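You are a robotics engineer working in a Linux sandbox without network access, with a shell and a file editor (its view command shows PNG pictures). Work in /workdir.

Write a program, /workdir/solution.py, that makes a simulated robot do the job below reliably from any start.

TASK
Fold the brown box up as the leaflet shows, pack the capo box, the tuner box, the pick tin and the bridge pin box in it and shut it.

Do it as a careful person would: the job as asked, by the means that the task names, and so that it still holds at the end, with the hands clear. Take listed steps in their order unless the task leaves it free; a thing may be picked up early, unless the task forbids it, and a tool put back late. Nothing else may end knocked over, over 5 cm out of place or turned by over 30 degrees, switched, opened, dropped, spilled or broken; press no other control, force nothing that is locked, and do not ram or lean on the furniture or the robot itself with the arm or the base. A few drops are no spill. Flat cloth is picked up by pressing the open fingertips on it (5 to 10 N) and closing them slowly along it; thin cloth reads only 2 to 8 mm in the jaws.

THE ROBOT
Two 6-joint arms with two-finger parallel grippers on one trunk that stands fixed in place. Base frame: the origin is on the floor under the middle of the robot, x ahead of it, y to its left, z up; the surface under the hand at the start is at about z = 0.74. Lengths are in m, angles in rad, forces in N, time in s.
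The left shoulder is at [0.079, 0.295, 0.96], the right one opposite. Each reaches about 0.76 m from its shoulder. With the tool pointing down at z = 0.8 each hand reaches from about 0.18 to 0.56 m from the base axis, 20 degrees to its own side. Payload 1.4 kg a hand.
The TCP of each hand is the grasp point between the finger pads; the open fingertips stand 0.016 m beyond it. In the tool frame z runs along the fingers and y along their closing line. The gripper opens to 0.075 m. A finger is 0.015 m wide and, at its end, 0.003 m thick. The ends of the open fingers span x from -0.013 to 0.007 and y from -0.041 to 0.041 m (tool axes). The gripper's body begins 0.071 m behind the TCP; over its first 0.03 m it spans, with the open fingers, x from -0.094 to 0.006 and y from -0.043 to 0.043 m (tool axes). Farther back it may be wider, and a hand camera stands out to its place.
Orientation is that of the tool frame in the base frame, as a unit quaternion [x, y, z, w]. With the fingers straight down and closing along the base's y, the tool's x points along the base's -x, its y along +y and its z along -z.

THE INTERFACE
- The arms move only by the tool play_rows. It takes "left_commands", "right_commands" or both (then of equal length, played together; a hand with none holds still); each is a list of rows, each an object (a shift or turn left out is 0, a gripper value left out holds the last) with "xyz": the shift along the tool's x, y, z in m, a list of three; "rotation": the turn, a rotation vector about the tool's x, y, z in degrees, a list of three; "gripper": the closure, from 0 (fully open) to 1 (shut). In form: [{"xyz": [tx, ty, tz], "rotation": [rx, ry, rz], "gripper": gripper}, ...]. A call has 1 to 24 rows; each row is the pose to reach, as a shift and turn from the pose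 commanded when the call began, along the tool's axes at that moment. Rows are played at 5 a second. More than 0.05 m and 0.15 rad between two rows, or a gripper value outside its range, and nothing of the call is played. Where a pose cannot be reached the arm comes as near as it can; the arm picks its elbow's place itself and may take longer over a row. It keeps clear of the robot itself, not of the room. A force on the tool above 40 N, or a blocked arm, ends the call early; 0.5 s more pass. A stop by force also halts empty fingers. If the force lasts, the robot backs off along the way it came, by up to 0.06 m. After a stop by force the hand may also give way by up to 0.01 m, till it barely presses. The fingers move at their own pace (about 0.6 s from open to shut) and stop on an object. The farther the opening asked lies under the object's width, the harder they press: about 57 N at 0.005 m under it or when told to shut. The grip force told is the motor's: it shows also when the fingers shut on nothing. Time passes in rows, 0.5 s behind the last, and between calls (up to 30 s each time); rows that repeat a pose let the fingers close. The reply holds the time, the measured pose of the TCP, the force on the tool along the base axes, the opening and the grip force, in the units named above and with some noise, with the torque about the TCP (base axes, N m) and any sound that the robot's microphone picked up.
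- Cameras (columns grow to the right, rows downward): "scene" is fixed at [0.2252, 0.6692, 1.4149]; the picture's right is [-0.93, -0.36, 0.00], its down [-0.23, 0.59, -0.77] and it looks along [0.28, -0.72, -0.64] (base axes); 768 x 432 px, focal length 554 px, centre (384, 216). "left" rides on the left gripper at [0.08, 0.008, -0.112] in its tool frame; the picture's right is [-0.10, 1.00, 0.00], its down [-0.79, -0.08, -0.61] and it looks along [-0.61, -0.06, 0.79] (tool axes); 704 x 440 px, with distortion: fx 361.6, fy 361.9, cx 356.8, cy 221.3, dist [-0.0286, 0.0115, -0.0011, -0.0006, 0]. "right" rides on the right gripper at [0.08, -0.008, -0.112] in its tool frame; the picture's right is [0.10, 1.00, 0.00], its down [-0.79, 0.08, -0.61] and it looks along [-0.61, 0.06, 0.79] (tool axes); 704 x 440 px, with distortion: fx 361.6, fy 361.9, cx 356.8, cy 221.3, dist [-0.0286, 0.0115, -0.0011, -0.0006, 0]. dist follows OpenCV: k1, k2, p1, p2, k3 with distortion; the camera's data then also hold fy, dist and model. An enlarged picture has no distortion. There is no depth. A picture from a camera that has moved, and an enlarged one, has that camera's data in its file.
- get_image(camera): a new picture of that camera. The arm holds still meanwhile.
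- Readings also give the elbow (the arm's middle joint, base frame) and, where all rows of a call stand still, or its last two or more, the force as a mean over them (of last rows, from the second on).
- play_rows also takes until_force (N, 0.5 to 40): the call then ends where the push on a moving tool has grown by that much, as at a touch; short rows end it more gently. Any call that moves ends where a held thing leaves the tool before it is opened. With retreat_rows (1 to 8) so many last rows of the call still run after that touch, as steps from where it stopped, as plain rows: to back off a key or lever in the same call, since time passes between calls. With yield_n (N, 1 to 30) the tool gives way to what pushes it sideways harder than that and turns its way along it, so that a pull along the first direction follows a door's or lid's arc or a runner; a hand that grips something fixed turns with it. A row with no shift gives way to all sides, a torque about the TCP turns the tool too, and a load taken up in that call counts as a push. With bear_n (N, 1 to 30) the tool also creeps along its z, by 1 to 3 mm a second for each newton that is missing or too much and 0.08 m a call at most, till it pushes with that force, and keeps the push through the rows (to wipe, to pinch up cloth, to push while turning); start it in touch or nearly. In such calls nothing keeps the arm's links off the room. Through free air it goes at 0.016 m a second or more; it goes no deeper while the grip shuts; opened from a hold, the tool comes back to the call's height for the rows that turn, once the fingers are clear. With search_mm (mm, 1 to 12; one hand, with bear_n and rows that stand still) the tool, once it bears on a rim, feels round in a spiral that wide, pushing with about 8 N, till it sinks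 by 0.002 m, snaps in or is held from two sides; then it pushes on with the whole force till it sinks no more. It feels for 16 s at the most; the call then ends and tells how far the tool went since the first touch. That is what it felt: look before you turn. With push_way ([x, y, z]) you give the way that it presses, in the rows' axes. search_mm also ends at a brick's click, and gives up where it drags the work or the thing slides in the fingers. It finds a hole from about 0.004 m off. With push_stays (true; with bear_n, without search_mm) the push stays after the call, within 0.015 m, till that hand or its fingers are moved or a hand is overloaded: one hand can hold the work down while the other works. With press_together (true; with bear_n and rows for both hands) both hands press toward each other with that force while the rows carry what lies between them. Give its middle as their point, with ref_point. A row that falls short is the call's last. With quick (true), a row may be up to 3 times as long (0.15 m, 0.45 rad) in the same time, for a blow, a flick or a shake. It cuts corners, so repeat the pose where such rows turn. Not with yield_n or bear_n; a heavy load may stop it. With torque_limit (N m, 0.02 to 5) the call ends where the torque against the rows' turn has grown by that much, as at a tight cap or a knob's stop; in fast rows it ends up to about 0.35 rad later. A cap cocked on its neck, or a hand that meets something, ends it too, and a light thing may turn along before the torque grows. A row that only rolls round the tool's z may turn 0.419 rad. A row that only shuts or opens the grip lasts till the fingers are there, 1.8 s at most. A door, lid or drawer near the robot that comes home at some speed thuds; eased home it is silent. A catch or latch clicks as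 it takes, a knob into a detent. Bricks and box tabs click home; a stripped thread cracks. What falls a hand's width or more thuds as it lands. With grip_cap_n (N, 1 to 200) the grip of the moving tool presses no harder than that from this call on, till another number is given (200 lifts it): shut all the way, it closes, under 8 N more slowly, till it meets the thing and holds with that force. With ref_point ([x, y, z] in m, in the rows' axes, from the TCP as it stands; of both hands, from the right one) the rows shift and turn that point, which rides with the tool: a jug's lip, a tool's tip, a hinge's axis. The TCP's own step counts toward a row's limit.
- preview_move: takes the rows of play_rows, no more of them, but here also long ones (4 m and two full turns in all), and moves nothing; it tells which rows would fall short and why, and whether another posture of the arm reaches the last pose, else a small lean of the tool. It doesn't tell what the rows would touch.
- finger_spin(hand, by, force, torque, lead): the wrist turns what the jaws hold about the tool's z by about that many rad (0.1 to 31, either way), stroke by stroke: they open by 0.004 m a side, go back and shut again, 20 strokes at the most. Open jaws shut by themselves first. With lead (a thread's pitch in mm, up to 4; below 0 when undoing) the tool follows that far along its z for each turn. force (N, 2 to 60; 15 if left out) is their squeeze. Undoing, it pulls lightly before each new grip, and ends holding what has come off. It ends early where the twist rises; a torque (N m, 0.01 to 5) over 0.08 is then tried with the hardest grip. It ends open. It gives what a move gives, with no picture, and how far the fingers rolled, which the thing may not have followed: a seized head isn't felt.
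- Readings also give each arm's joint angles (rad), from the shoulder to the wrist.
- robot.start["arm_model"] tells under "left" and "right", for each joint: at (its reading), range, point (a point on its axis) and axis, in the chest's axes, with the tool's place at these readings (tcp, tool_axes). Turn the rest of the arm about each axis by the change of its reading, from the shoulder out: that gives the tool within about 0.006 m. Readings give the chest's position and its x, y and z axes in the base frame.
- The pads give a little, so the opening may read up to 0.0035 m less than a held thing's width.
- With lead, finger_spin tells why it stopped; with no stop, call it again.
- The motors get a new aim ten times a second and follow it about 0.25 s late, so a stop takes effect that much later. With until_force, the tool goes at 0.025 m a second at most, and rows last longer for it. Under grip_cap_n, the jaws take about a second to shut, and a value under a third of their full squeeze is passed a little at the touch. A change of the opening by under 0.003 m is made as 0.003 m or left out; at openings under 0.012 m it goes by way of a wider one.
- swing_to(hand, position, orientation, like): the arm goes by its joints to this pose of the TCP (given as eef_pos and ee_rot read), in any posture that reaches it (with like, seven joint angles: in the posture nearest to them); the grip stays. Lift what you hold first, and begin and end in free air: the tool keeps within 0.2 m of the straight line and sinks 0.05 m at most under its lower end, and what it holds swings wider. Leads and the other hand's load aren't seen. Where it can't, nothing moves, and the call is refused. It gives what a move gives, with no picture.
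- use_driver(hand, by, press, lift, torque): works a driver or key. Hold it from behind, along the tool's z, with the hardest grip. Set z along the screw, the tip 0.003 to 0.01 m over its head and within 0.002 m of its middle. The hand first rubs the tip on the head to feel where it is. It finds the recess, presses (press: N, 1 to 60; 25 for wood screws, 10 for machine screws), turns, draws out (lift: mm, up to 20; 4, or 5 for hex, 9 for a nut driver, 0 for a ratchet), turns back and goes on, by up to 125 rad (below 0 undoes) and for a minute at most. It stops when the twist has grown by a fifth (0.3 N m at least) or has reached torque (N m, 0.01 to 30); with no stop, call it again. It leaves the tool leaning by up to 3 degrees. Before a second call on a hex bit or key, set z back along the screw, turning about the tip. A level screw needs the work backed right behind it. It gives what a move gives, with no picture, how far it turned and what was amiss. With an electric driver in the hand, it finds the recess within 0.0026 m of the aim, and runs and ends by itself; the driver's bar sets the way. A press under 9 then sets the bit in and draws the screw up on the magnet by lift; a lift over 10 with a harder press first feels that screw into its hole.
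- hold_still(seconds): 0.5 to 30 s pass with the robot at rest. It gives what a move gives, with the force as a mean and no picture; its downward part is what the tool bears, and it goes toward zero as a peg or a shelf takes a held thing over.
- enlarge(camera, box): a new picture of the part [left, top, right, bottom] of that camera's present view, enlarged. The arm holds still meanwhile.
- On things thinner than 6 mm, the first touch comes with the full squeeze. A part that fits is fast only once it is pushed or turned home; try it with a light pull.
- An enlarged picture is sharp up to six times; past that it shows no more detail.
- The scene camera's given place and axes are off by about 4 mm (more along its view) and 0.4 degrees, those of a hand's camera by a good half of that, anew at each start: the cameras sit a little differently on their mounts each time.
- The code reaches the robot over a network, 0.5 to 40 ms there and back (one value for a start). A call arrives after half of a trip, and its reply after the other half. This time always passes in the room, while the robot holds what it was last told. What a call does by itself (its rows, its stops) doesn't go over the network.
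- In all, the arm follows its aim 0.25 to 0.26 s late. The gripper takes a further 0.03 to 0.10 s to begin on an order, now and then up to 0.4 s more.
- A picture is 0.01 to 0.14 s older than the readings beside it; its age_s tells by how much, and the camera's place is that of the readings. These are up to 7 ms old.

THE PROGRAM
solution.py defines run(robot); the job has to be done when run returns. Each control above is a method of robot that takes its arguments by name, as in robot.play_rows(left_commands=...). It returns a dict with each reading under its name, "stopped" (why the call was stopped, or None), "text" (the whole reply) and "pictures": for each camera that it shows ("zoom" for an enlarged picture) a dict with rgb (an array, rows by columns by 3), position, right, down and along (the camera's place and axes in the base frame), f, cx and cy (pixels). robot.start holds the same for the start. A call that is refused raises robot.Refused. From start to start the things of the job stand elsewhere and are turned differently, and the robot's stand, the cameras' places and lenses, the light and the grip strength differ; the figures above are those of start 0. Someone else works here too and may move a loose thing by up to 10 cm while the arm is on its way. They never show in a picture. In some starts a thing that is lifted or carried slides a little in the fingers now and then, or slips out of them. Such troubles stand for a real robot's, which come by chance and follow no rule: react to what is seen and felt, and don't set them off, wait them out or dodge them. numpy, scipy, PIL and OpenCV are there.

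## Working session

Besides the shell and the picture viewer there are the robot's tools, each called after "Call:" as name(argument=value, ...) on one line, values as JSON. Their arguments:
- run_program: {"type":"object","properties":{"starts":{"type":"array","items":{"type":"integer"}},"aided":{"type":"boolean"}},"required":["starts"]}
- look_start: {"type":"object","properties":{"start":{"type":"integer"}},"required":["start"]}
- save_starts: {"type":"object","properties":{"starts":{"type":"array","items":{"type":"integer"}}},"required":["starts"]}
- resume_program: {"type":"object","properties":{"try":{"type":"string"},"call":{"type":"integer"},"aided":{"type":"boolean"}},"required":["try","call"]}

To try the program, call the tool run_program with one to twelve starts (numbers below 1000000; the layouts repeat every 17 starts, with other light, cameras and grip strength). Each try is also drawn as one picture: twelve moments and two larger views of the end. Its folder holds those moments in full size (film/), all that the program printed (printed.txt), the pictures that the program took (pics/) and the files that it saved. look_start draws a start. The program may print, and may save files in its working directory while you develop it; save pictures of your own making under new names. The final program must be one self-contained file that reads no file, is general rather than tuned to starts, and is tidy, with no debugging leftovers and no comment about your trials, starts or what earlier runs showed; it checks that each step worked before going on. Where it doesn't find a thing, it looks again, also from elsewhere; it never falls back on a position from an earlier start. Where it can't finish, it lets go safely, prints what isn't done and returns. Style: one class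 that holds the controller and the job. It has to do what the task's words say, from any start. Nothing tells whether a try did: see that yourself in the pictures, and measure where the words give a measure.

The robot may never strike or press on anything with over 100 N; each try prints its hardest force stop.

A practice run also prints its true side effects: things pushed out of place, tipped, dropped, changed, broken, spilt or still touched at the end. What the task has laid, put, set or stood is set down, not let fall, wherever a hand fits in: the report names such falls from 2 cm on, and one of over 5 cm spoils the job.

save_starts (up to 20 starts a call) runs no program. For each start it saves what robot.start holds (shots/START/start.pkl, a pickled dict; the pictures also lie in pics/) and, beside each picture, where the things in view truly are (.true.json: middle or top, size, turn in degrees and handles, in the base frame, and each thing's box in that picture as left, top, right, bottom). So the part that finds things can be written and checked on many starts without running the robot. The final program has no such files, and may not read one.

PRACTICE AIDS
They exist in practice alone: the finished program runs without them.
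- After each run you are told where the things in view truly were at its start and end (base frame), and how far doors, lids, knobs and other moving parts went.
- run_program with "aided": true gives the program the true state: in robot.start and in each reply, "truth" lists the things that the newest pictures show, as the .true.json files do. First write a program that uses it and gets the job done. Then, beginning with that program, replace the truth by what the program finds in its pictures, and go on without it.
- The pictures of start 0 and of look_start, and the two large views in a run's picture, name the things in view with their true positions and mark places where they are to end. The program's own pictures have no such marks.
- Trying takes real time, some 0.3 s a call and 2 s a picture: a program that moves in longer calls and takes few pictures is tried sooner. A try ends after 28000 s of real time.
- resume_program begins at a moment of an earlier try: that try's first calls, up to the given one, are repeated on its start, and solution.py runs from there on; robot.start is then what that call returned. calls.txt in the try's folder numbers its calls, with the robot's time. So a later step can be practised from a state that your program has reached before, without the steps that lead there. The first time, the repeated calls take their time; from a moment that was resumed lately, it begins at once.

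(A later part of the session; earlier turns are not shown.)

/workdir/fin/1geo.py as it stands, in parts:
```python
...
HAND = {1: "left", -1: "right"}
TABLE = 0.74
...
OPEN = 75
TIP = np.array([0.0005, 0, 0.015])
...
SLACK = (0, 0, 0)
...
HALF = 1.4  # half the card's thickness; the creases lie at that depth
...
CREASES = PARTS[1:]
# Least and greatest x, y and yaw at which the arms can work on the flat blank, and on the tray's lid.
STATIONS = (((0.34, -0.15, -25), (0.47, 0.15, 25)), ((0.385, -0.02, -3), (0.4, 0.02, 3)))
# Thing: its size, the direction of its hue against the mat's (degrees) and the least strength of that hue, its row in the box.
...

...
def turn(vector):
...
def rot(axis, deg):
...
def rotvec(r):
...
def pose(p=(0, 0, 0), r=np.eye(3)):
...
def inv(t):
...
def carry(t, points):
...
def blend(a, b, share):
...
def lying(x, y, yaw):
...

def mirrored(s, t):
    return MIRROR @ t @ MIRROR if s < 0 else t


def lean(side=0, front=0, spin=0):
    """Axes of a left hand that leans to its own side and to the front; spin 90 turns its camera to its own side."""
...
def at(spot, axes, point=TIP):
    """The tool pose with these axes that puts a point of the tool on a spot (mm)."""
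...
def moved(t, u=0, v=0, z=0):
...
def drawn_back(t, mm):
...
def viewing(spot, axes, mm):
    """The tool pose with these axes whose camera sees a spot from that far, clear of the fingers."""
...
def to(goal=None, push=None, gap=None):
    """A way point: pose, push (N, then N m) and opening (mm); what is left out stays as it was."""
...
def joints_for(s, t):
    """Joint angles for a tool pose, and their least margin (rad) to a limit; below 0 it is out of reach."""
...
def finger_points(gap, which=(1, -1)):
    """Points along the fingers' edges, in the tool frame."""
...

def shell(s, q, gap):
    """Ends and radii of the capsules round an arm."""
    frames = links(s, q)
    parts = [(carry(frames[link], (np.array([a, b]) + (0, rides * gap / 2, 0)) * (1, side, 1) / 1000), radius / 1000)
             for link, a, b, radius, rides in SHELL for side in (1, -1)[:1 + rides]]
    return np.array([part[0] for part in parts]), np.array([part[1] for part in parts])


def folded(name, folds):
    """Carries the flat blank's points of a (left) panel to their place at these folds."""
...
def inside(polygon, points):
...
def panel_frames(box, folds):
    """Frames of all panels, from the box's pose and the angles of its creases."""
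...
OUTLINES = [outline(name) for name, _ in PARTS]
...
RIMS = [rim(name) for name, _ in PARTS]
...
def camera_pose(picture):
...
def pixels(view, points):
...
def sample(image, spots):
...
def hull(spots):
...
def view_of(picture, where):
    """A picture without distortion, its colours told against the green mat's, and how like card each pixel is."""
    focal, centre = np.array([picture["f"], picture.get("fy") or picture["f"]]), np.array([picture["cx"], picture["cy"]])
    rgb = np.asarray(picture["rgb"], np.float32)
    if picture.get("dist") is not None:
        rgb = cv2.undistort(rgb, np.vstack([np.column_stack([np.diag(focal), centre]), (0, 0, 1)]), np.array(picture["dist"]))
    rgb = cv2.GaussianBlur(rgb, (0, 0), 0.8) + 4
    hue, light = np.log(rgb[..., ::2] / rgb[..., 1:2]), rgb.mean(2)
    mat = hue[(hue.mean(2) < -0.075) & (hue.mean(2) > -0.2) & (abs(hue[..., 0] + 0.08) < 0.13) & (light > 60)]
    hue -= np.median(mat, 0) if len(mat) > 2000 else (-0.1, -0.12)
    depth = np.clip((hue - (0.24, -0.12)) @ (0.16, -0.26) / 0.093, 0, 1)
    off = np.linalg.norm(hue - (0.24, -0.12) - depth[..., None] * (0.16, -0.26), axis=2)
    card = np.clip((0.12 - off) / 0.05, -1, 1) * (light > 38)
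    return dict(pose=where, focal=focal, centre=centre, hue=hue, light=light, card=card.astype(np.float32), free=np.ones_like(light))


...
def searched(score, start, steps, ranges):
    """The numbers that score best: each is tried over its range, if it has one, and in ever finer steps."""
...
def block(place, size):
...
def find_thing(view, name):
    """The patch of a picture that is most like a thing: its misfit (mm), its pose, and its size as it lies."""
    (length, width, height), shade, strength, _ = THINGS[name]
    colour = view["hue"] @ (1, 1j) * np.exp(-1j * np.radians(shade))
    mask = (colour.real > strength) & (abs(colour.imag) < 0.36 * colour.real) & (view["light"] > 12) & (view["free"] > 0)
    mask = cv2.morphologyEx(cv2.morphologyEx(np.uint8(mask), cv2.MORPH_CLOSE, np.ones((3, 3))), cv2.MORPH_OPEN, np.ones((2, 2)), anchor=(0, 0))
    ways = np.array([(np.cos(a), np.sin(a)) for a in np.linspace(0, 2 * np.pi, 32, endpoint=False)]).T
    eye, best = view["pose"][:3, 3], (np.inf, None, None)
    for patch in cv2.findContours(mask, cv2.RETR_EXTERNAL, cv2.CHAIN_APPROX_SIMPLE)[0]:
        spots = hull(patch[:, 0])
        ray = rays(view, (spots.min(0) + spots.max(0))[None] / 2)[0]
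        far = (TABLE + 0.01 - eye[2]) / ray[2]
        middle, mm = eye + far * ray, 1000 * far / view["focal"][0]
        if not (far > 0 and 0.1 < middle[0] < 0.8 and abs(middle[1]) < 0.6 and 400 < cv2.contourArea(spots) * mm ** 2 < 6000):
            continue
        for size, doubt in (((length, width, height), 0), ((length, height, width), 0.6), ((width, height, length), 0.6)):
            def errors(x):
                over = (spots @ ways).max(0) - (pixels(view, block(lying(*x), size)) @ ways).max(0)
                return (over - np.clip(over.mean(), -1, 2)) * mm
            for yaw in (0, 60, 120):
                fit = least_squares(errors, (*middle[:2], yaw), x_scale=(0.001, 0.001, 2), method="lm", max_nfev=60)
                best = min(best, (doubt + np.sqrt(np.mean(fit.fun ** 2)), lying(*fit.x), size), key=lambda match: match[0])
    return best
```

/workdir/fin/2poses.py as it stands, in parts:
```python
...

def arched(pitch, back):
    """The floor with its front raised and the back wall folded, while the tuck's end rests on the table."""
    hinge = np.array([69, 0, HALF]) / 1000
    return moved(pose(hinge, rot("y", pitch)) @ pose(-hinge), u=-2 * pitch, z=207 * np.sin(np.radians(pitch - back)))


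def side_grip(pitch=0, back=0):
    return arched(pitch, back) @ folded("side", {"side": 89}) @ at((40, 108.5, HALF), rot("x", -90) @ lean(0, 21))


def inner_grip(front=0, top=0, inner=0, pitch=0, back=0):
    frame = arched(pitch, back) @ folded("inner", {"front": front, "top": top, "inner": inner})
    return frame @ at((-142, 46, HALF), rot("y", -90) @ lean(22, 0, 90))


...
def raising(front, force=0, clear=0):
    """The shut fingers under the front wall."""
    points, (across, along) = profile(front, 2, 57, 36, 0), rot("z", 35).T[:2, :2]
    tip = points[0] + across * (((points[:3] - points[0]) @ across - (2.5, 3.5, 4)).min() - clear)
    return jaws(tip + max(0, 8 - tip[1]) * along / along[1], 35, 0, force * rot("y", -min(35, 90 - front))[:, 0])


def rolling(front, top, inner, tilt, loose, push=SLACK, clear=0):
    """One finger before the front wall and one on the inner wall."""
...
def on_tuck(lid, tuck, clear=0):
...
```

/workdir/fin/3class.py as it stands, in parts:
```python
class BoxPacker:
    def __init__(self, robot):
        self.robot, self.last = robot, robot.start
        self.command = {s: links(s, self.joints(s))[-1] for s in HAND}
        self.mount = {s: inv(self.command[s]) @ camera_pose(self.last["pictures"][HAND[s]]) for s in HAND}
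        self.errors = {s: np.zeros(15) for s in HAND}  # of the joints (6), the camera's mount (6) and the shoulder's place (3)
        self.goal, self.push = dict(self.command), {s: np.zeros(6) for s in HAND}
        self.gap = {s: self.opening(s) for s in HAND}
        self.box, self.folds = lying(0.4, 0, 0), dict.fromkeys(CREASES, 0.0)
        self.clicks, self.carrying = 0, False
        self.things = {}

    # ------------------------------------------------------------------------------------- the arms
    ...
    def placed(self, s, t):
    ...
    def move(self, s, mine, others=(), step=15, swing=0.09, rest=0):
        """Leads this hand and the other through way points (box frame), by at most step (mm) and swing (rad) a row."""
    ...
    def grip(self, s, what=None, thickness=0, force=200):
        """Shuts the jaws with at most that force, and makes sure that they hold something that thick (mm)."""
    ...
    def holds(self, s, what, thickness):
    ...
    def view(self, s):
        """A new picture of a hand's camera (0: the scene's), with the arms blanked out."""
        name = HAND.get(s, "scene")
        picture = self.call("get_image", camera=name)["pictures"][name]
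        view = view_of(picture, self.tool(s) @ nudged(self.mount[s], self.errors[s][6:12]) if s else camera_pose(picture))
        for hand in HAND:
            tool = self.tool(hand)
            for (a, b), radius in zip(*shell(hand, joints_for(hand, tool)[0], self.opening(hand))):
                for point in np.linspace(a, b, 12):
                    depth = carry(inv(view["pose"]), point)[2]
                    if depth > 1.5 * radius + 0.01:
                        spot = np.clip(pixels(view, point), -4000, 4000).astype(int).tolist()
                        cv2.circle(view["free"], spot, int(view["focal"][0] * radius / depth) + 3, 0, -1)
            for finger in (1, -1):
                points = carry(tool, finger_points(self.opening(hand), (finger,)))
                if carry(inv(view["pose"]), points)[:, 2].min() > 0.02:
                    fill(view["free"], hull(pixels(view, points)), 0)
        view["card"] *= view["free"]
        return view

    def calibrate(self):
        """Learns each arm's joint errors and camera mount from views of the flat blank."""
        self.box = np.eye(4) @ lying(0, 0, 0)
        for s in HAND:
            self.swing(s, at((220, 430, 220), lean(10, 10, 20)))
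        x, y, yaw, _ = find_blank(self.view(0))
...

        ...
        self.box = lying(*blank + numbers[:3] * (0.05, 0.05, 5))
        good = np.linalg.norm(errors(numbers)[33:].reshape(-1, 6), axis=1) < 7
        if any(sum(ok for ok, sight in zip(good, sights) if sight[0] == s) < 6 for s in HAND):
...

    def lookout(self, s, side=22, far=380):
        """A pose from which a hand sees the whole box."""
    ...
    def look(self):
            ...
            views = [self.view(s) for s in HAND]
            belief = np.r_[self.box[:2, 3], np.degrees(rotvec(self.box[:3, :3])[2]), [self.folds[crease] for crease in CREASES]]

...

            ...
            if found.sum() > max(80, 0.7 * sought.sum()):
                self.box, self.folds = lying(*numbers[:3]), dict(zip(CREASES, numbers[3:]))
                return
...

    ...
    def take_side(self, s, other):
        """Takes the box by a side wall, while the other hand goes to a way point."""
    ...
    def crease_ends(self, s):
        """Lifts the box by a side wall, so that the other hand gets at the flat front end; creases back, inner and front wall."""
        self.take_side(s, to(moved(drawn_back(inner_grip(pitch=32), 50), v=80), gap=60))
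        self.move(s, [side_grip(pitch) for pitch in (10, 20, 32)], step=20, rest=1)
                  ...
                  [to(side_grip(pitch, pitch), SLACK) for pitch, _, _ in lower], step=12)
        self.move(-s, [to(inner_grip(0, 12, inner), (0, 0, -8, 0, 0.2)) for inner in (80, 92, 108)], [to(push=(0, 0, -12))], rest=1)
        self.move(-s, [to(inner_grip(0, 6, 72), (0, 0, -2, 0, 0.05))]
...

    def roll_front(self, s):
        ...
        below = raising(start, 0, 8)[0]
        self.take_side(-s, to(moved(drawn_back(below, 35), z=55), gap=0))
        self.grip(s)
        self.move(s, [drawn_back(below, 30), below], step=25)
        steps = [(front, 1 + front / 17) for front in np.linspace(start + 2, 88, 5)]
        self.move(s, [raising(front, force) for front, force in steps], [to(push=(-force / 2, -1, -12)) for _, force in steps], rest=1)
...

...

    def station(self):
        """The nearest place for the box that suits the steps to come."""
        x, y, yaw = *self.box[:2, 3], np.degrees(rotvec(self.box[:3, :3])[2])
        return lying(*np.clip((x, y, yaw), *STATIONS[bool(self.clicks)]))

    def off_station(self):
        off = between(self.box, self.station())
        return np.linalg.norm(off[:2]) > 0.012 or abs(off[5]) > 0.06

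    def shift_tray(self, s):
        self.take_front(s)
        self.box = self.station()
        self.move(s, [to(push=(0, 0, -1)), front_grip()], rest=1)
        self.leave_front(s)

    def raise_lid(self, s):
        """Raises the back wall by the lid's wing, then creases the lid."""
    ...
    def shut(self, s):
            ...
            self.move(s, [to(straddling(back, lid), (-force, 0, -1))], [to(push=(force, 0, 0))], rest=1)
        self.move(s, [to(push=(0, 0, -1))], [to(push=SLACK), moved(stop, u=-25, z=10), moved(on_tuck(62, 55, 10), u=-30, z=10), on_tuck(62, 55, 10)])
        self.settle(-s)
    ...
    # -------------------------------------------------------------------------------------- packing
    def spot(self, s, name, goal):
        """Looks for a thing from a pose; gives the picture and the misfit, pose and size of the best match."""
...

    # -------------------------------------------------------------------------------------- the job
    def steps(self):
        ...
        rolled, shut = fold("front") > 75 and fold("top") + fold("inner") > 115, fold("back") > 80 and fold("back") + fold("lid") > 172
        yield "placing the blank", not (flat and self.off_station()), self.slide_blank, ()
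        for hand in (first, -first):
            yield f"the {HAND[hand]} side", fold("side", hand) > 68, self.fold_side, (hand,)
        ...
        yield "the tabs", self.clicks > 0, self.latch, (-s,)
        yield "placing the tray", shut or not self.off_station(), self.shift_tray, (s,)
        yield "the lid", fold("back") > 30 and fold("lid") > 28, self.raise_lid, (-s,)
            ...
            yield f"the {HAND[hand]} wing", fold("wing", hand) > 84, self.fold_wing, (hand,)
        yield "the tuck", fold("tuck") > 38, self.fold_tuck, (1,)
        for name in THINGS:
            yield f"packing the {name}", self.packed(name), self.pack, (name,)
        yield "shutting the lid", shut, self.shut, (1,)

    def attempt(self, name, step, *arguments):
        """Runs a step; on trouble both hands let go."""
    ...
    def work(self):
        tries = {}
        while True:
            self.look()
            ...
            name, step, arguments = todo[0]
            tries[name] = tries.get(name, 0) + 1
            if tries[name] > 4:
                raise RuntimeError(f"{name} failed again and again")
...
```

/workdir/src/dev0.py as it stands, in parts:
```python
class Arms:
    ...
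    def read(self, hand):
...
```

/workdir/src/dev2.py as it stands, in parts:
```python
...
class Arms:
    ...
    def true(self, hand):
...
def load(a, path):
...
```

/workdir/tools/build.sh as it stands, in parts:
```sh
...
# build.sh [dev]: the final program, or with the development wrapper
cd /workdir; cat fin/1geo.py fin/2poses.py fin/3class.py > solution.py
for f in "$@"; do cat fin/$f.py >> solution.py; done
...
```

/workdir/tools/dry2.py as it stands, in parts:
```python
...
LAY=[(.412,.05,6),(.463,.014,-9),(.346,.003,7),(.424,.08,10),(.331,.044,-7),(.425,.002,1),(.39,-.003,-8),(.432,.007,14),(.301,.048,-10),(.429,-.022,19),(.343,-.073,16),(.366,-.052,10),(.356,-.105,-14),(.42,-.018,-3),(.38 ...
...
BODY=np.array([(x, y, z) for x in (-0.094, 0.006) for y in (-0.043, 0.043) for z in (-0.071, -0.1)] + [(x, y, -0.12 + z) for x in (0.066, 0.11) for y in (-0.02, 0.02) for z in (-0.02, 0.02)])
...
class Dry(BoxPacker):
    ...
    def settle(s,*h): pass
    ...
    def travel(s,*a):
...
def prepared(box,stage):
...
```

```bash
cd /workdir; python3 - <<'E'
s=open('fin/2poses.py').read()
s=s.replace('''def arched(pitch, back):
    """The floor with its front raised and the back wall folded, while the tuck's end rests on the table."""
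    hinge = np.array([69, 0, HALF]) / 1000
    return moved(pose(hinge, rot("y", pitch)) @ pose(-hinge), u=-2 * pitch, z=207 * np.sin(np.radians(pitch - back)))


def side_grip(pitch=0, back=0):
    return arched(pitch, back) @ folded("side", {"side": 89}) @ at((40, 108.5, HALF), rot("x", -90) @ lean(0, 21))


def inner_grip(front=0, top=0, inner=0, pitch=0, back=0):
    frame = arched(pitch, back) @ folded("inner", {"front": front, "top": top, "inner": inner})
    return frame @ at((-142, 46, HALF), rot("y", -90) @ lean(22, 0, 90))
''','''def side_grip():
    return folded("side", {"side": 89}) @ at((40, 108.5, HALF), rot("x", -90) @ lean(0, 21))


def inner_grip(front=0, top=0, inner=0):
    return folded("inner", {"front": front, "top": top, "inner": inner}) @ at((-142, 46, HALF), rot("y", -90) @ lean(22, 0, 90))
''')
s=s.replace('rot("z", 35).T[:2, :2]','rot("z", 27).T[:2, :2]').replace('along[1], 35, 0, force * rot("y", -min(35, 90 - front))','along[1], 27, 0, force * rot("y", -min(35, 90 - front))')
open('fin/2poses.py','w').write(s)
s=open('fin/3class.py').read()
a=s.index('        self.take_side(s, to(moved(drawn_back(inner_grip(pitch=32)'); b=s.index('        self.move(-s, [to(inner_grip(0, 12, inner)')
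s=s[:a]+'''        def arched(pitch, back=0):
            """The floor with its front raised and the back wall folded, drawn nearer, while the tuck's end rests on the table."""
            hinge, nearer = np.array([69, 0, HALF]) / 1000, 2 * pitch + max(0, 1000 * self.box[0, 3] - 370) * min(1, pitch / 32)
            return moved(pose(hinge, rot("y", pitch)) @ pose(-hinge), u=-nearer, z=207 * np.sin(np.radians(pitch - back)))
        raised = arched(32) @ inner_grip()
        self.take_side(s, to(moved(drawn_back(raised, 45), v=80), gap=60))
        self.move(s, [arched(pitch) @ side_grip() for pitch in (10, 20, 32)], step=20, rest=1)
        self.holds(s, "side wall", 2.8)
        self.move(-s, [drawn_back(raised, 45), raised], step=30, swing=0.14)
        self.grip(-s, "inner wall", 2.8)
        arch = [arched(34, 14), arched(41, 32), arched(48, 48)]
        self.move(-s, [to(t @ inner_grip(), (1, 0, 1.5)) for t in arch], [to(t @ side_grip(), (-1, 0, -4)) for t in arch], step=12, rest=1)
        lower = [(arched(pitch, pitch), top, inner) for pitch, top, inner in ((38, 11, 13), (25, 12, 35), (12, 13, 57), (0, 13, 72))]
        self.move(-s, [to(t @ inner_grip(0, top, inner), (0, 0, -2, 0, 0.3)) for t, top, inner in lower],
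                  [to(t @ side_grip(), SLACK) for t, _, _ in lower], step=12)
'''+s[b:]
s=s.replace('''        self.take_side(-s, to(moved(drawn_back(below, 35), z=55), gap=0))
        self.grip(s)
        self.move(s, [drawn_back(below, 30), below], step=25)
''','''        self.take_side(-s, to(moved(below, u=-10, z=80), gap=0))
        self.grip(s)
        self.move(s, [moved(below, u=-10, z=12), below], step=20)
''')
s=s.replace("[to(push=SLACK), moved(stop, u=-25, z=10), moved(on_tuck(62, 55, 10), u=-30, z=10), on_tuck(62, 55, 10)]","[to(push=SLACK), moved(stop, u=-12, z=20), moved(on_tuck(62, 55, 10), u=-20, z=10), on_tuck(62, 55, 10)]")
open('fin/3class.py','w').write(s)
E
python3 tools/map.py 0.372,0.42,0.465 first fold_ears crease_ends roll_front
```

```text
first  (s=+1/s=-1) yaws (-12, -5, 0, 5, 12)
 0.372 0.00   51r/ 27p   49r/ 45r   47r/ 47r   45r/ 49r   27p/ 51r
 0.372 0.05   53p/ 24r   57r/ 27r   57r/ 29r   50p/ 31r   27p/ 34r
 0.372 0.10   51r/  5r   50r/  8r   50r/ 10r   50r/ 12r   27p/ 15r
 0.420 0.00   35r/ 28r   34r/ 31r   33r/ 33r   31r/ 34r   28r/ 35r
 0.420 0.05   38r/ 11r   49r/ 14r   48r/ 16r   46r/ 18r   39r/ 20r
 0.420 0.10   30r/ -8r   43r/ -4r   41r/ -2r   35r/ -0r   27r/  2r
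 0.465 0.00   15r/ 13r   19r/ 16r   18r/ 18r   16r/ 19r   13r/ 15r
 0.465 0.05   15r/ -3r   30r/ -0r   32r/  2r   28r/  3r   19r/  5r
 0.465 0.10    8r/-20r   28r/-17r   22r/-15r   16r/-14r    8r/-11r
fold_ears  (s=+1/s=-1) yaws (-12, -5, 0, 5, 12)
 0.372 0.00   23a/ 17p   23a/ 19p   21p/ 21p   19p/ 23a   17p/ 23a
 0.372 0.05   23a/ 17p   23a/ 19p   21p/ 21p   19p/ 23a   17p/ 20r
 0.372 0.10   17j/ 17p   23a/ 16r   21p/ 12r   19p/  9r   17p/  4r
 0.420 0.00   14r/ 23a   19r/ 23a   23r/ 23r   23a/ 19r   23a/ 14r
 0.420 0.05   23a/ 18r   23a/ 13r   23a/ 10r   23a/  6r   23a/  1r
 0.420 0.10   13j/  3r   23a/ -2r   23a/ -5r   23a/ -9r   23a/-14r
 0.465 0.00   -5r/ 12r   -0r/  7r    3r/  3r    7r/ -0r   12r/ -5r
 0.465 0.05    3r/ -1r   10r/ -5r   14r/ -9r   17r/-12r   17r/-17r
 0.465 0.10    9r/-14r   16r/-19r   20r/-23r   14r/-26r    5r/-31r
crease_ends  (s=+1/s=-1) yaws (-12, -5, 0, 5, 12)
 0.372 0.00   -9p/  6p   -0p/  4p    4p/  4p    4p/ -0p    6p/ -9p
 0.372 0.05   -9p/-50r   -0p/-10r    4p/  1r    4p/ -0r    6p/-24r
 0.372 0.10   -9p/-72r   -0p/-63r    4p/-43r    4p/-27r    6p/-28r
 0.420 0.00    5r/  6r   12r/ 19r   16r/ 16r   19r/ 12r    6r/  5r
 0.420 0.05   14p/-75r   18p/-15r   17r/  1r   11r/  1r   -2r/-15r
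 0.420 0.10   14p/-68r    9r/-64r    3r/-43r   -2r/-28r  -26r/-28r
 0.465 0.00    6r/-25r   13r/ -5r    7r/  7r   -5r/ 13r  -25r/  6r
 0.465 0.05   10r/-76r    2r/-21r   -5r/  1r  -26r/  2r  -33r/-10r
 0.465 0.10   -2r/-63r  -10r/-65r  -15r/-43r  -21r/-25r  -28r/-29r
roll_front  (s=+1/s=-1) yaws (-12, -5, 0, 5, 12)
 0.372 0.00  -11p/-19p  -14p/-16p  -13p/-13p  -16p/-14p  -19p/-11p
 0.372 0.05  -11p/-19p  -14p/-16p  -13p/-13p  -16p/-14p  -19p/-11p
 0.372 0.10  -11p/-19p  -14p/-16p  -13p/-13p  -16p/-14p  -19p/-11p
 0.420 0.00   23a/ 20p   23a/ 23a   23a/ 23a   23a/ 23a   20p/ 23a
 0.420 0.05   23a/ 20p   23a/ 23a   23a/ 23a   23a/ 23a   20p/ 23a
 0.420 0.10   22r/ 20p   23a/ 23a   23a/ 23a   23a/ 23a   20r/ 23a
 0.465 0.00   23a/ 23a   23a/ 23a   23a/ 23a   23a/ 23a   23a/ 23a
 0.465 0.05   23a/ 23a   23a/ 23a   23a/ 23a   21r/ 23a   16r/ 23a
 0.465 0.10   16r/ 18r   13r/ 18r   10r/ 17r    7r/ 16r    2r/ 14r
```

```bash
cd /workdir; python3 tools/dry2.py one .372 0 0 roll_front crease_ends | cut -c1-260; python3 tools/dry2.py one .465 0.01 0 fold_ears crease_ends| cut -c1-160; n=$(python3 tools/dry2.py one .372 0 0 roll_front | grep -o "plate [-0-9.]* [a-z_]*:[0-9]*" | cut -d: -f2); cat fin/1geo.py fin/2poses.py fin/3class.py | sed -n "${n}p"; python3 - <<'E'
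import sys; sys.path.insert(0,'tools')
from dry2 import *
for name,t in [('below',raising(27,0,8)[0]),('r29',raising(29)[0]),('r88',raising(88)[0]),('roll45',rolling(45,1,57,25,12,clear=12)[0]),('roll52',rolling(52,1,60,25,12)[0])]:
    p=carry(t,np.vstack([finger_points(0)[::3],BODY]))*1000; low=p[p[:,2]<135]; print(name,(carry(t,TIP)*1000).round(),low[low[:,0].argmin()].round())
E
```

```text
roll_front t=50 reach 0.518 roll_front:926 1 [ 1.16  0.38  2.54 -0.27  1.85 -0.56]; j6 1.273 press_tabs:957 1; arms 0.007 press_tabs:958; plate -0.016 roll_front:926 1; hit 0.081 take_side:891 -1 ('floor', 0); low 0.082 take_side:891 -1;
crease_ends t=35 reach 0.162 crease_ends:903 1 [0.5  0.73 1.2  1.37 1.46 0.5 ]; j6 1.123 crease_ends:913 -1; arms 0.018 crease_ends:916; plate 0.001 crease_ends:913 -1; hit 0.081 take_side:891 1 ('floor', 0); low 0.082 take_side:891 1;
fold_ears t=28 reach 0.055 fold_ears:883 1 [ 0.46  1.06  0.84  0.89  1.59 -0.2 ]; j6 0.764 fold_ears:877 1; arms 0.006 fold_ears:881; plate 0.111 fold_ears:881 
crease_ends t=36 reach 0.056 crease_ends:913 -1 [ 0.51  1.13  0.85  1.48  0.96 -1.05]; j6 1.014 crease_ends:913 -1; arms 0.032 crease_ends:916; plate 0.022 crea
        self.move(s, [moved(below, u=-10, z=12), below], step=20)
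below [-121.   42.    8.] [-222.  -12.  112.]
r29 [-113.   42.   12.] [-214.  -12.  116.]
r88 [-74.  42.  36.] [-163.  -21.  116.]
roll45 [-129.   42.   64.] [-202.   74.  119.]
roll52 [-110.   42.   63.] [-183.   74.  118.]
```

```bash
cd /workdir; python3 - <<'E'
s=open('fin/1geo.py').read()
s=s.replace("""# Least and greatest x, y and yaw at which the arms can work on the flat blank, and on the tray's lid.
STATIONS = (((0.34, -0.15, -25), (0.47, 0.15, 25)), ((0.385, -0.02, -3), (0.4, 0.02, 3)))
""","""# Least and greatest x, y and yaw at which the arms work best on the flat blank, and on the tray's lid.
STATIONS = (((0.375, -0.04, -4), (0.405, 0.04, 4)), ((0.376, -0.03, -1), (0.384, 0.03, 1)))
""")
s=s.replace("""    mat = hue[(hue.mean(2) < -0.075) & (hue.mean(2) > -0.2) & (abs(hue[..., 0] + 0.08) < 0.13) & (light > 60)]
    hue -= np.median(mat, 0) if len(mat) > 2000 else (-0.1, -0.12)
""","""    mat = (hue.mean(2) < -0.075) & (hue.mean(2) > -0.2) & (abs(hue[..., 0] + 0.08) < 0.13) & (light > 60)
    hue -= np.median(hue[mat], 0) if mat.sum() > 2000 else (-0.1, -0.12)
""")
s=s.replace("""    return dict(pose=where, focal=focal, centre=centre, hue=hue, light=light, card=card.astype(np.float32), free=np.ones_like(light))
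""","""    bare = (np.linalg.norm(hue, axis=2) < 0.1) & (light > 0.4 * np.median(light))
    other = cv2.morphologyEx(np.float32(~bare & (card < 0)), cv2.MORPH_OPEN, np.ones((5, 5)))
    return dict(pose=where, focal=focal, centre=centre, hue=hue, light=light, card=np.float32(card), bare=np.float32(bare),
                other=other, free=np.ones_like(light))


def cluttered(views, points):
    \"\"\"Which points may lie in something other than the box: one picture shows such a thing there, and none the bare mat.\"\"\"
    bare, other = (np.any([sample(view[kind], pixels(view, points)) > 0.5 for view in views], 0) for kind in ("bare", "other"))
    return other & ~bare
""")
s=s.replace("((length, height, width), 0.6), ((width, height, length), 0.6)):","((length, height, width), 0.6)):")
s=s.replace('''def mirrored(s, t):''','''def place_of(t):
    return np.array([t[0, 3], t[1, 3], np.degrees(np.arctan2(t[1, 0], t[0, 0]))])


def mirrored(s, t):''')
s=s.replace('''def shell(s, q, gap):''','''def hand_points(gap):
    """Points on the fingers, the gripper's body and the camera."""
    body = [(x, y, -75) for x in range(-94, 7, 20) for y in (-43, 0, 43)]
    camera = [(x, y, -112 + z) for x in (30, 65, 105) for y in (-22, 22) for z in (-20, 8)]
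    return np.vstack([finger_points(gap)[::4], np.array(body + camera) / 1000])


def shell(s, q, gap):''')
open('fin/1geo.py','w').write(s)

s=open('fin/3class.py').read()
s=s.replace('''        view["card"] *= view["free"]
''','''        for kind in ("card", "bare", "other"):
            view[kind] *= view["free"]
''')
s=s.replace("        self.things = {}\n","        self.views, self.things, self.tries, self.table_edge = [], {}, {}, 0\n")
s=s.replace("self.box = np.eye(4) @ lying(0, 0, 0)","self.box = lying(0, 0, 0)")
s=s.replace('''        good = np.linalg''','''        self.table_edge = self.box[0, 3] - 0.165
        good = np.linalg''')
s=s.replace("belief = np.r_[self.box[:2, 3], np.degrees(rotvec(self.box[:3, :3])[2]), [self","belief = np.r_[place_of(self.box), [self")
s=s.replace("self.box, self.folds = lying(*numbers[:3]), dict(zip(CREASES, numbers[3:]))","self.box, self.folds, self.views = lying(*numbers[:3]), dict(zip(CREASES, numbers[3:])), views")
a=s.index('    def station(self):'); b=s.index('    def shift_tray')
s=s[:a]+'''    def station(self):
        """A free place nearby that suits the steps to come, with the front crease still on the table."""
        now, (low, high) = place_of(self.box), np.array(STATIONS[self.clicks > 0])
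        points = np.vstack([carry(frame, points + 0.008 * ways)[::3] for frame, (points, ways) in zip(panel_frames(np.eye(4), self.folds), RIMS)])
        beside = [(u, v, 0.005) for u in (-0.02, 0, 0.02) for v in (-0.165, -0.15, 0.15, 0.165) if not self.clicks]
        points = np.vstack([points[(points[:, 2] < 0.022) & (points[:, 0] > -0.075)], *beside])

        def merit(place):
            overhang = self.table_edge + (0.08 if self.clicks else 0.13) - place[0]
            return -((np.maximum(low - place, 0) * (2000, 300, 3) + np.maximum(place - high, 0) * (700, 300, 3)).sum()
                     + abs(place - now) @ (30, 30, 0.2) + 5000 * max(0, overhang)
                     + 3 * cluttered(self.views, carry(lying(*place), points)).sum())
        best = searched(merit, now, (0.015, 0.015, 4), [[]] * 3)
        return lying(*best) if merit(best) > merit(now) + 12 else self.box

'''+s[b:]
s=s.replace('''        self.take_side(s, to(moved(drawn_back(raised, 45), v=80), gap=60))
''','''        self.take_side(s, to(moved(drawn_back(raised, 45), v=80), gap=60))
        self.box[0, 3] = max(self.box[0, 3], min(self.box[0, 3] + 0.02, 0.392))
''').replace('''        raised = arched(32) @ inner_grip()
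        self.take_side(s, to(moved(drawn_back(raised, 45), v=80), gap=60))
''','''        self.take_side(s, to(moved(drawn_back(arched(32) @ inner_grip(), 45), v=80), gap=60))
''').replace('''        self.move(-s, [drawn_back(raised, 45), raised], step=30''','''        self.move(-s, [drawn_back(arched(32) @ inner_grip(), mm) for mm in (45, 0)], step=30''')
a=s.index('    def spot(self, s, name, goal):'); b=s.index('    # -------------------------------------------------------------------------------------- the job')
s=s[:a]+'''    def survey(self, s, x, y):
        """A picture of the table round a spot, from the hand's own side."""
        bearing, reach = np.degrees(np.arctan2(s * y - 0.3, x - 0.06)), np.hypot(x - 0.06, s * y - 0.3)
        axes = rot("z", bearing) @ lean(-12, np.interp(reach, (0.25, 0.4, 0.65), (-10, 8, 35)), 90)
        self.travel(s, to(self.local(s, lying(0, 0, 0) @ mirrored(s, viewing((1000 * x, 1000 * s * y, 0), axes, 380))), gap=OPEN))
        return self.view(s)

    def find(self, name):
        """Searches for a thing, first where it was last seen; gives the hand that is over it, and its picture."""
        def hints():
            if name in self.things:
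                yield self.things[name][0][:2, 3]
            for view in (*self.views, None):
                misfit, place, _ = find_thing(view or self.view(0), name)
                if misfit < 6:
                    yield place[:2, 3]
            yield from ((x, s * y) for x, y in ((0.4, 0.2), (0.4, 0.33), (0.58, 0.22), (0.25, 0.08)) for s in HAND)
        for spot in hints():
            for _ in range(2):
                s = 1 if carry(inv(self.box), (*spot, TABLE))[1] > 0 else -1
                view = self.survey(s, *spot)
                misfit, place, size = find_thing(view, name)
                if misfit < 1.8 and np.linalg.norm(place[:2, 3] - spot) < 0.06:
                    self.things[name] = place, size
                    return s, view
                self.travel(s, self.lookout(s))
                if misfit > 12:
                    break
                spot = place[:2, 3]
        raise RuntimeError(f"the {name} is not to be found")

    def slots(self, s, name):
        """Places in the box for a thing, and what speaks against each."""
        size, own = self.things[name][1], THINGS[name][3]
        for row, side, flip in [(row, side, flip) for row in ROWS for side in (s, -s) for flip in (90, -90)]:
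            slot = self.box @ pose(np.array([row, side * (68 - size[0] / 2), 2 * HALF]) / 1000, rot("z", flip))
            room = hull(block(slot, np.add(size, (0, 8, 0)))[:, :2] * 1000)
            under = [other[1][2] for key, other in self.things.items()
                     if key != name and cv2.intersectConvexConvex(room, hull(block(*other)[:, :2] * 1000))[0] > 20]
            yield moved(slot, z=max(under, default=0)), 0.05 * (row != own) + 0.1 * (side != s) + 0.25 * bool(under)

    def in_the_way(self, t, gap):
        """How many points of a hand would be in the box's walls or lid."""
        points, count = carry(t, hand_points(gap)), 0
        for frame, corners in zip(panel_frames(self.box, self.folds)[1:], OUTLINES[1:]):
            local = carry(inv(frame), points) * 1000
            count += (inside(corners, local) & (abs(local[:, 2] - HALF) < 4)).sum()
        return count

    def plan(self, s, name, views):
        """The best way to take a thing and set it in: its merit, the tool's pose on the thing, the width held, the thing's place to be."""
        (place, size), plans, slots = self.things[name], [], list(self.slots(s, name))

        def ease(t, heights):
            angles, margins = zip(*(joints_for(s, moved(t, z=z)) for z in heights))
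            return min(*margins, *(1.9 - abs(q[5]) for q in angles), 0.3)
        for quarter, tilt in [(quarter, tilt) for quarter in range(4) for tilt in range(0, 36, 5) if size[1 - quarter % 2] < 64]:
            width = size[1 - quarter % 2]
            hold = at((0, 0, size[2] / 2 + tilt / 18), rot("z", 90 * quarter) @ lean(0, tilt), (0.0005, 0, 0.009))
            reach = min(ease(place @ hold, (0, 40)), ease(drawn_back(place @ hold, 70), (0,)))
            if reach > 0:
                points = carry(place @ hold, hand_points(width + 14))
                points = points[(points[:, 2] < TABLE + 0.075) & (abs(carry(inv(place), points)[:, :2]) > np.add(size[:2], 8) / 2000).any(1)]
                cost = 0.003 * cluttered(views, points).sum() + 0.03 * self.in_the_way(place @ hold, OPEN) + 0.08 * (quarter % 2) + tilt / 1000
                plans += [(min(reach, ease(slot @ hold, (0, 60))) - cost - against_it - 0.03 * self.in_the_way(slot @ hold, width + 5), hold, width, slot)
                          for slot, against_it in slots if ease(slot @ hold, (0, 60)) > 0]
        return max(plans, key=lambda plan: plan[0], default=(-9, None, None, None))

    def draw_near(self, s, name):
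        """Slides a thing under a fingertip toward the room beside the box."""
        place, size = self.things[name]
        middle = 1000 * self.local(s, place)[:3, 3] + (0, 0, size[2])
        way = np.array([20, 170, size[2]]) - middle
        shoulder = 1000 * self.local(s, pose((0.06, 0.3 * s, 0)))[:2, 3] - middle[:2]
        axes = rot("z", np.degrees(np.arctan2(*-shoulder[::-1]))) @ lean(0, np.interp(np.linalg.norm(shoulder), (400, 680), (5, 48)), 90)
        self.travel(s, to(at(middle + (0, 0, 60), axes), gap=0))
        self.move(s, [at(middle + (0, 0, 10), axes), to(at(middle, axes), (0, 0, -5))], rest=1)
        end = middle + way * min(1, 90 / np.linalg.norm(way))
        self.move(s, [at(end, axes), to(), to(push=SLACK), at(end + (0, 0, 70), axes)], step=10)
        self.things[name] = pose(self.placed(s, pose(end / 1000))[:3, 3] * (1, 1, 0) + (0, 0, TABLE), place[:3, :3]), size

    def pack(self, name):
        """Takes a thing, carries it low to the box, sets it down on the floor and looks that it lies there."""
        s, view = self.find(name)
        merit, hold, width, slot = self.plan(s, name, [view, *self.views])
        if merit < -0.15:
            return self.draw_near(s, name)
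        before = self.things[name][0]
        self.travel(s, drawn_back(self.local(s, before @ hold), 70))
        misfit, place, size = find_thing(self.view(s), name)
        if misfit < 2.5:
            place = place @ pose(r=rot("z", 180 * (place[:3, 0] @ before[:3, 0] < 0)))
            self.things[name] = place, size
        if misfit >= 2.5 or max(abs(place_of(inv(before) @ place)) / (0.012, 0.012, 12)) > 1:
            raise RuntimeError(f"the {name} is not where it was")
        take, put = self.local(s, place @ hold), self.local(s, slot @ hold)
        self.move(s, [to(drawn_back(take, 28), gap=width + 14)], step=20)
        self.settle(s)
        self.move(s, [take], step=10, rest=1)
        self.grip(s, name, width, force=25)
        self.carrying = True
        beside = pose((put[0, 3], max(0.15, min(take[1, 3], 0.18)), put[2, 3] + 0.03), put[:3, :3])
        self.move(s, [moved(take, z=30)])
        self.holds(s, name, width)
        self.move(s, [moved(self.turned(s, take, put, share), *1000 * (1 - share) * (0, 0, 0)) for share in ()] or [beside], step=25, swing=0.12)
        self.move(s, [moved(beside, z=28), moved(put, z=58)], step=20)
        self.settle(s)
        self.holds(s, name, width)
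        self.move(s, [moved(put, z=10), to(put, (0, 0, -1.5))], step=10, rest=1)
        self.carrying = False
        self.move(s, [to(push=SLACK), to(gap=width + 6), to(), to(), drawn_back(put, 25), moved(drawn_back(put, 25), z=70)], step=12)
        self.things[name] = slot, size
        self.inspect(s)

    def inspect(self, s):
        """Looks into the box; what is not seen there is not packed."""
        self.travel(s, to(at((0, 30, 135), lean(0, 8, 90)), gap=OPEN))
        view = self.view(s)
        for name in [name for name in self.things if self.packed(name)]:
            misfit, place, size = find_thing(view, name)
            self.things[name] = place, size
            if misfit > 8:
                del self.things[name]

    def packed(self, name):
        if name not in self.things:
            return False
        corners = 1000 * carry(inv(self.box), block(*self.things[name]))
        return bool(np.all((corners[:, :2] > (-55, -80)) & (corners[:, :2] < (64, 80))))

'''+s[b:]
s=s.replace("self.move(s, [moved(self.turned(s, take, put, share), *1000 * (1 - share) * (0, 0, 0)) for share in ()] or [beside], step=25, swing=0.12)",
'''spin = (joints_for(s, self.placed(s, put))[0] - joints_for(s, self.placed(s, take))[0]) @ (-1, 0, 0, 0, 0, 1)
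        angle = rotvec(put[:3, :3] @ take[:3, :3].T)[2]
        angle += 2 * np.pi * np.round((spin - angle) / (2 * np.pi))
        self.move(s, [pose(blend(moved(take, z=30), beside, share)[:3, 3], turn((0, 0, share * angle)) @ take[:3, :3])
                      for share in np.linspace(0.2, 1, 5)], step=25, swing=0.12)''')
a=s.index('        yield "placing the blank"'); b=s.index('        for hand in (first, -first):')
s=s[:a]+'        yield "placing the blank", not flat or self.placed_well("placing the blank"), self.slide_blank, ()\n'+s[b:]
s=s.replace('shut or not self.off_station()','not self.clicks or shut or self.placed_well("placing the tray")')
s=s.replace('''    def attempt(self''','''    def placed_well(self, name):
        return self.tries.get(name, 0) > 2 or self.station() is self.box

    def attempt(self''')
s=s.replace("        tries = {}\n","").replace("            tries[name] = tries.get(name, 0) + 1\n            if tries[name] > 4:","            self.tries[name] = self.tries.get(name, 0) + 1\n            if self.tries[name] > 5:")
s=s.replace('self.fold_tuck, (1,)','self.fold_tuck, (-s,)').replace('self.shut, (1,)','self.shut, (-s,)')
open('fin/3class.py','w').write(s)
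s=open('fin/1geo.py').read()
s=s.replace('''THINGS = {"capo box": ((72, 36, 18), 0, 0.32, -26), "tuner box": ((62, 40, 18), 115, 0.28, 23),
          "pick tin": ((55, 40, 16), 287, 0.5, 23), "bridge pin box": ((50, 36, 16), 217, 0.2, -26)}''','''ROWS = FORE, AFT = -26, 23
THINGS = {"capo box": ((72, 36, 18), 0, 0.32, FORE), "tuner box": ((62, 40, 18), 115, 0.28, AFT),
          "pick tin": ((55, 40, 16), 287, 0.5, AFT), "bridge pin box": ((50, 36, 16), 217, 0.2, FORE)}''')
open('fin/1geo.py','w').write(s)
E
cat > tmp/plans.py <<'E'
import sys,json,glob,time; sys.path.insert(0,'tools')
from dry2 import *
for k,b in enumerate(LAY):
    T={}
    for f in glob.glob(f'shots/{k}/pics/*.true.json'):
        for t in json.load(open(f))['things']: T[t['name']]=t
    p=pickle.load(open(f'shots/{k}/start.pkl','rb'))['pictures']['scene']; v=view_of(p,camera_pose(p)); v['other']*=0
    d=prepared((0.38,np.clip(b[1],-0.04,0.04),0),9); out='%2d'%k
    for n in THINGS:
        if n not in T: out+=' |   ?'; continue
        d.things[n]=lying(*T[n]['centre'][:2],T[n]['yaw']),THINGS[n][0]
        s=1 if T[n]['centre'][1]>d.box[1,3] else -1
        t0=time.time(); m,hold,w,slot=d.plan(s,n,[v])
        out+=' |(%.2f %5.2f) %5.2f'%(*T[n]['centre'][:2],m)
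        if hold is not None:
            out+=' w%d t%2.0f (%3.0f %3.0f)'%(w,np.degrees(np.arccos(-hold[2,2])),*(inv(d.box)@slot)[:2,3]*1000); d.things[n]=slot,THINGS[n][0]
        else: out+=' '*18
    print(out)
print(time.time()-t0)
E
python3 tmp/plans.py
```

```text
 0 |(0.49  0.26)  0.29 w36 t 5 (-26  32) |(0.33 -0.18)  0.28 w40 t15 ( 23 -37) |(0.65  0.28)  0.00 w55 t35 ( 23  40) |(0.65 -0.12) -0.07 w36 t35 (-26 -43)
 1 |(0.41  0.23)  0.30 w36 t 0 (-26  32) |(0.37 -0.26)  0.29 w40 t10 ( 23 -37) |(0.61  0.18)  0.16 w40 t35 ( 23  40) |(0.57 -0.19)  0.24 w36 t25 (-26 -43)
 2 |(0.34  0.23)  0.30 w36 t 0 (-26  32) |(0.46 -0.22)  0.29 w40 t 5 ( 23 -37) |(0.50  0.21)  0.29 w40 t10 ( 23  40) |(0.54 -0.21)  0.20 w50 t20 (-26 -43)
 3 |(0.28  0.27)  0.30 w36 t 0 (-26  32) |(0.46 -0.15)  0.28 w40 t15 ( 23 -37) |(0.37  0.27)  0.30 w40 t 0 ( 23  40) |(0.34 -0.14)  0.30 w36 t 0 (-26 -43)
 4 |(0.36  0.24)  0.30 w36 t 0 (-26  32) |(0.35 -0.19)  0.28 w40 t15 ( 23 -37) |(0.51  0.22)  0.26 w40 t15 ( 23  40) |(0.48 -0.19)  0.30 w36 t 0 (-26 -43)
 5 |(0.45  0.19)  0.30 w36 t 0 (-26  32) |(0.41 -0.32)  0.29 w40 t 5 ( 23 -37) |(0.24  0.21)  0.29 w40 t 5 ( 23  40) |(0.41 -0.20)  0.30 w36 t 0 (-26 -43)
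 6 |(0.27  0.23)  0.30 w36 t 0 (-26  32) |(0.32 -0.28)  0.29 w40 t 5 ( 23 -37) |(0.46  0.20)  0.29 w40 t 5 ( 23  40) |(0.44 -0.20)  0.30 w36 t 0 (-26 -43)
 7 |(0.38  0.23)  0.30 w36 t 0 (-26  32) |(0.30 -0.23)  0.29 w40 t 5 ( 23 -37) |(0.50  0.22)  0.29 w40 t10 ( 23  40) |(0.48 -0.23)  0.29 w36 t 5 (-26 -43)
 8 |(0.30  0.25)  0.30 w36 t 0 (-26  32) |(0.32 -0.21)  0.28 w40 t15 ( 23 -37) |(0.35  0.35)  0.30 w40 t 0 ( 23  40) |(0.41 -0.17)  0.30 w36 t 0 (-26 -43)
 9 |(0.34  0.18)  0.30 w36 t 0 (-26  32) |(0.57 -0.19)  0.27 w40 t30 ( 23 -37) |(0.46  0.20)  0.29 w40 t10 ( 23  40) |(0.30 -0.22)  0.30 w36 t 0 (-26 -43)
10 |(0.48  0.22)  0.29 w36 t 5 (-26  32) |(0.53 -0.28)  0.28 w40 t20 ( 23 -37) |(0.33  0.17)  0.28 w40 t15 ( 23  40) |(0.36 -0.28)  0.30 w36 t 0 (-26 -43)
11 |(0.28  0.15)  0.29 w36 t 5 (-26  32) |(0.56 -0.18)  0.27 w40 t25 ( 23 -37) |(0.57  0.17)  0.27 w40 t30 ( 23  40) |(0.34 -0.32)  0.30 w36 t 0 (-26 -43)
12 |(0.28  0.13)  0.29 w36 t 5 (-26  32) |(0.55 -0.33)  0.28 w40 t20 ( 23 -37) |(0.37  0.14)  0.28 w40 t15 ( 23  40) |(0.36 -0.37)  0.30 w36 t 0 (-26 -43)
13 |(0.45  0.20)  0.30 w36 t 0 (-26  32) |(0.37 -0.22)  0.30 w40 t 0 ( 23 -37) |(0.27  0.28)  0.29 w40 t10 ( 23  40) |(0.57 -0.24)  0.24 w36 t30 (-26 -43)
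14 |(0.29  0.11)  0.29 w36 t 5 (-26  32) |(0.38 -0.31)  0.30 w40 t 0 ( 23 -37) |(0.46  0.15)  0.28 w40 t15 ( 23  40) |(0.59 -0.28)  0.24 w36 t30 (-26 -43)
15 |(0.26  0.13)  0.29 w36 t 5 (-26  32) |(0.51 -0.30)  0.29 w40 t10 ( 23 -37) |(0.43  0.12)  0.28 w40 t15 ( 23  40) |(0.43 -0.32)  0.30 w36 t 0 (-26 -43)
16 |(0.28  0.29)  0.30 w36 t 0 (-26  32) |(0.25 -0.18)  0.29 w40 t 5 ( 23 -37) |(0.29  0.20)  0.29 w40 t 5 ( 23  40) |(0.36 -0.27)  0.30 w36 t 0 (-26 -43)
0.14184188842773438
```

```bash
cd /workdir; ls; ls fin tools tmp | head -100; cat tools/build.sh; wc -l fin/*.py
```

```text
__pycache__
fin
pics
runs
shots
solution.py
src
start0
tmp
tools
fin:
1geo.py
2poses.py
3class.py

tmp:
a.png
all.png
f00.png
f01.png
f02.png
f03.png
f04.png
f05.png
f06.png
f07.png
f08.png
f09.png
f10.png
f11.png
f12.png
f13.png
f14.png
f15.png
f16.png
f17.png
f18.png
f19.png
f20.png
f21.png
f22.png
f23.png
f24.png
f25.png
f26.png
f27.png
f28.png
f29.png
f30.png
f31.png
hue.py
items.py
k.py
k2.py
leaf.png
m.png
plans.py
r1.py
t.py
th.py
top.png
top.py

tools:
build.sh
cal0.py
calfit.py
calfit2.py
clearfit.py
dry.py
dry2.py
dryall.py
end.py
flatfit.py
grip.py
lagfit.py
leaf.py
lib.py
map.py
mk.sh
mont.py
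top.py
#!/bin/sh
# build.sh [dev]: the final program, or with the development wrapper
cd /workdir; cat fin/1geo.py fin/2poses.py fin/3class.py > solution.py
for f in "$@"; do cat fin/$f.py >> solution.py; done
python3 -m py_compile solution.py
  474 fin/1geo.py
   99 fin/2poses.py
  719 fin/3class.py
 1292 total
```

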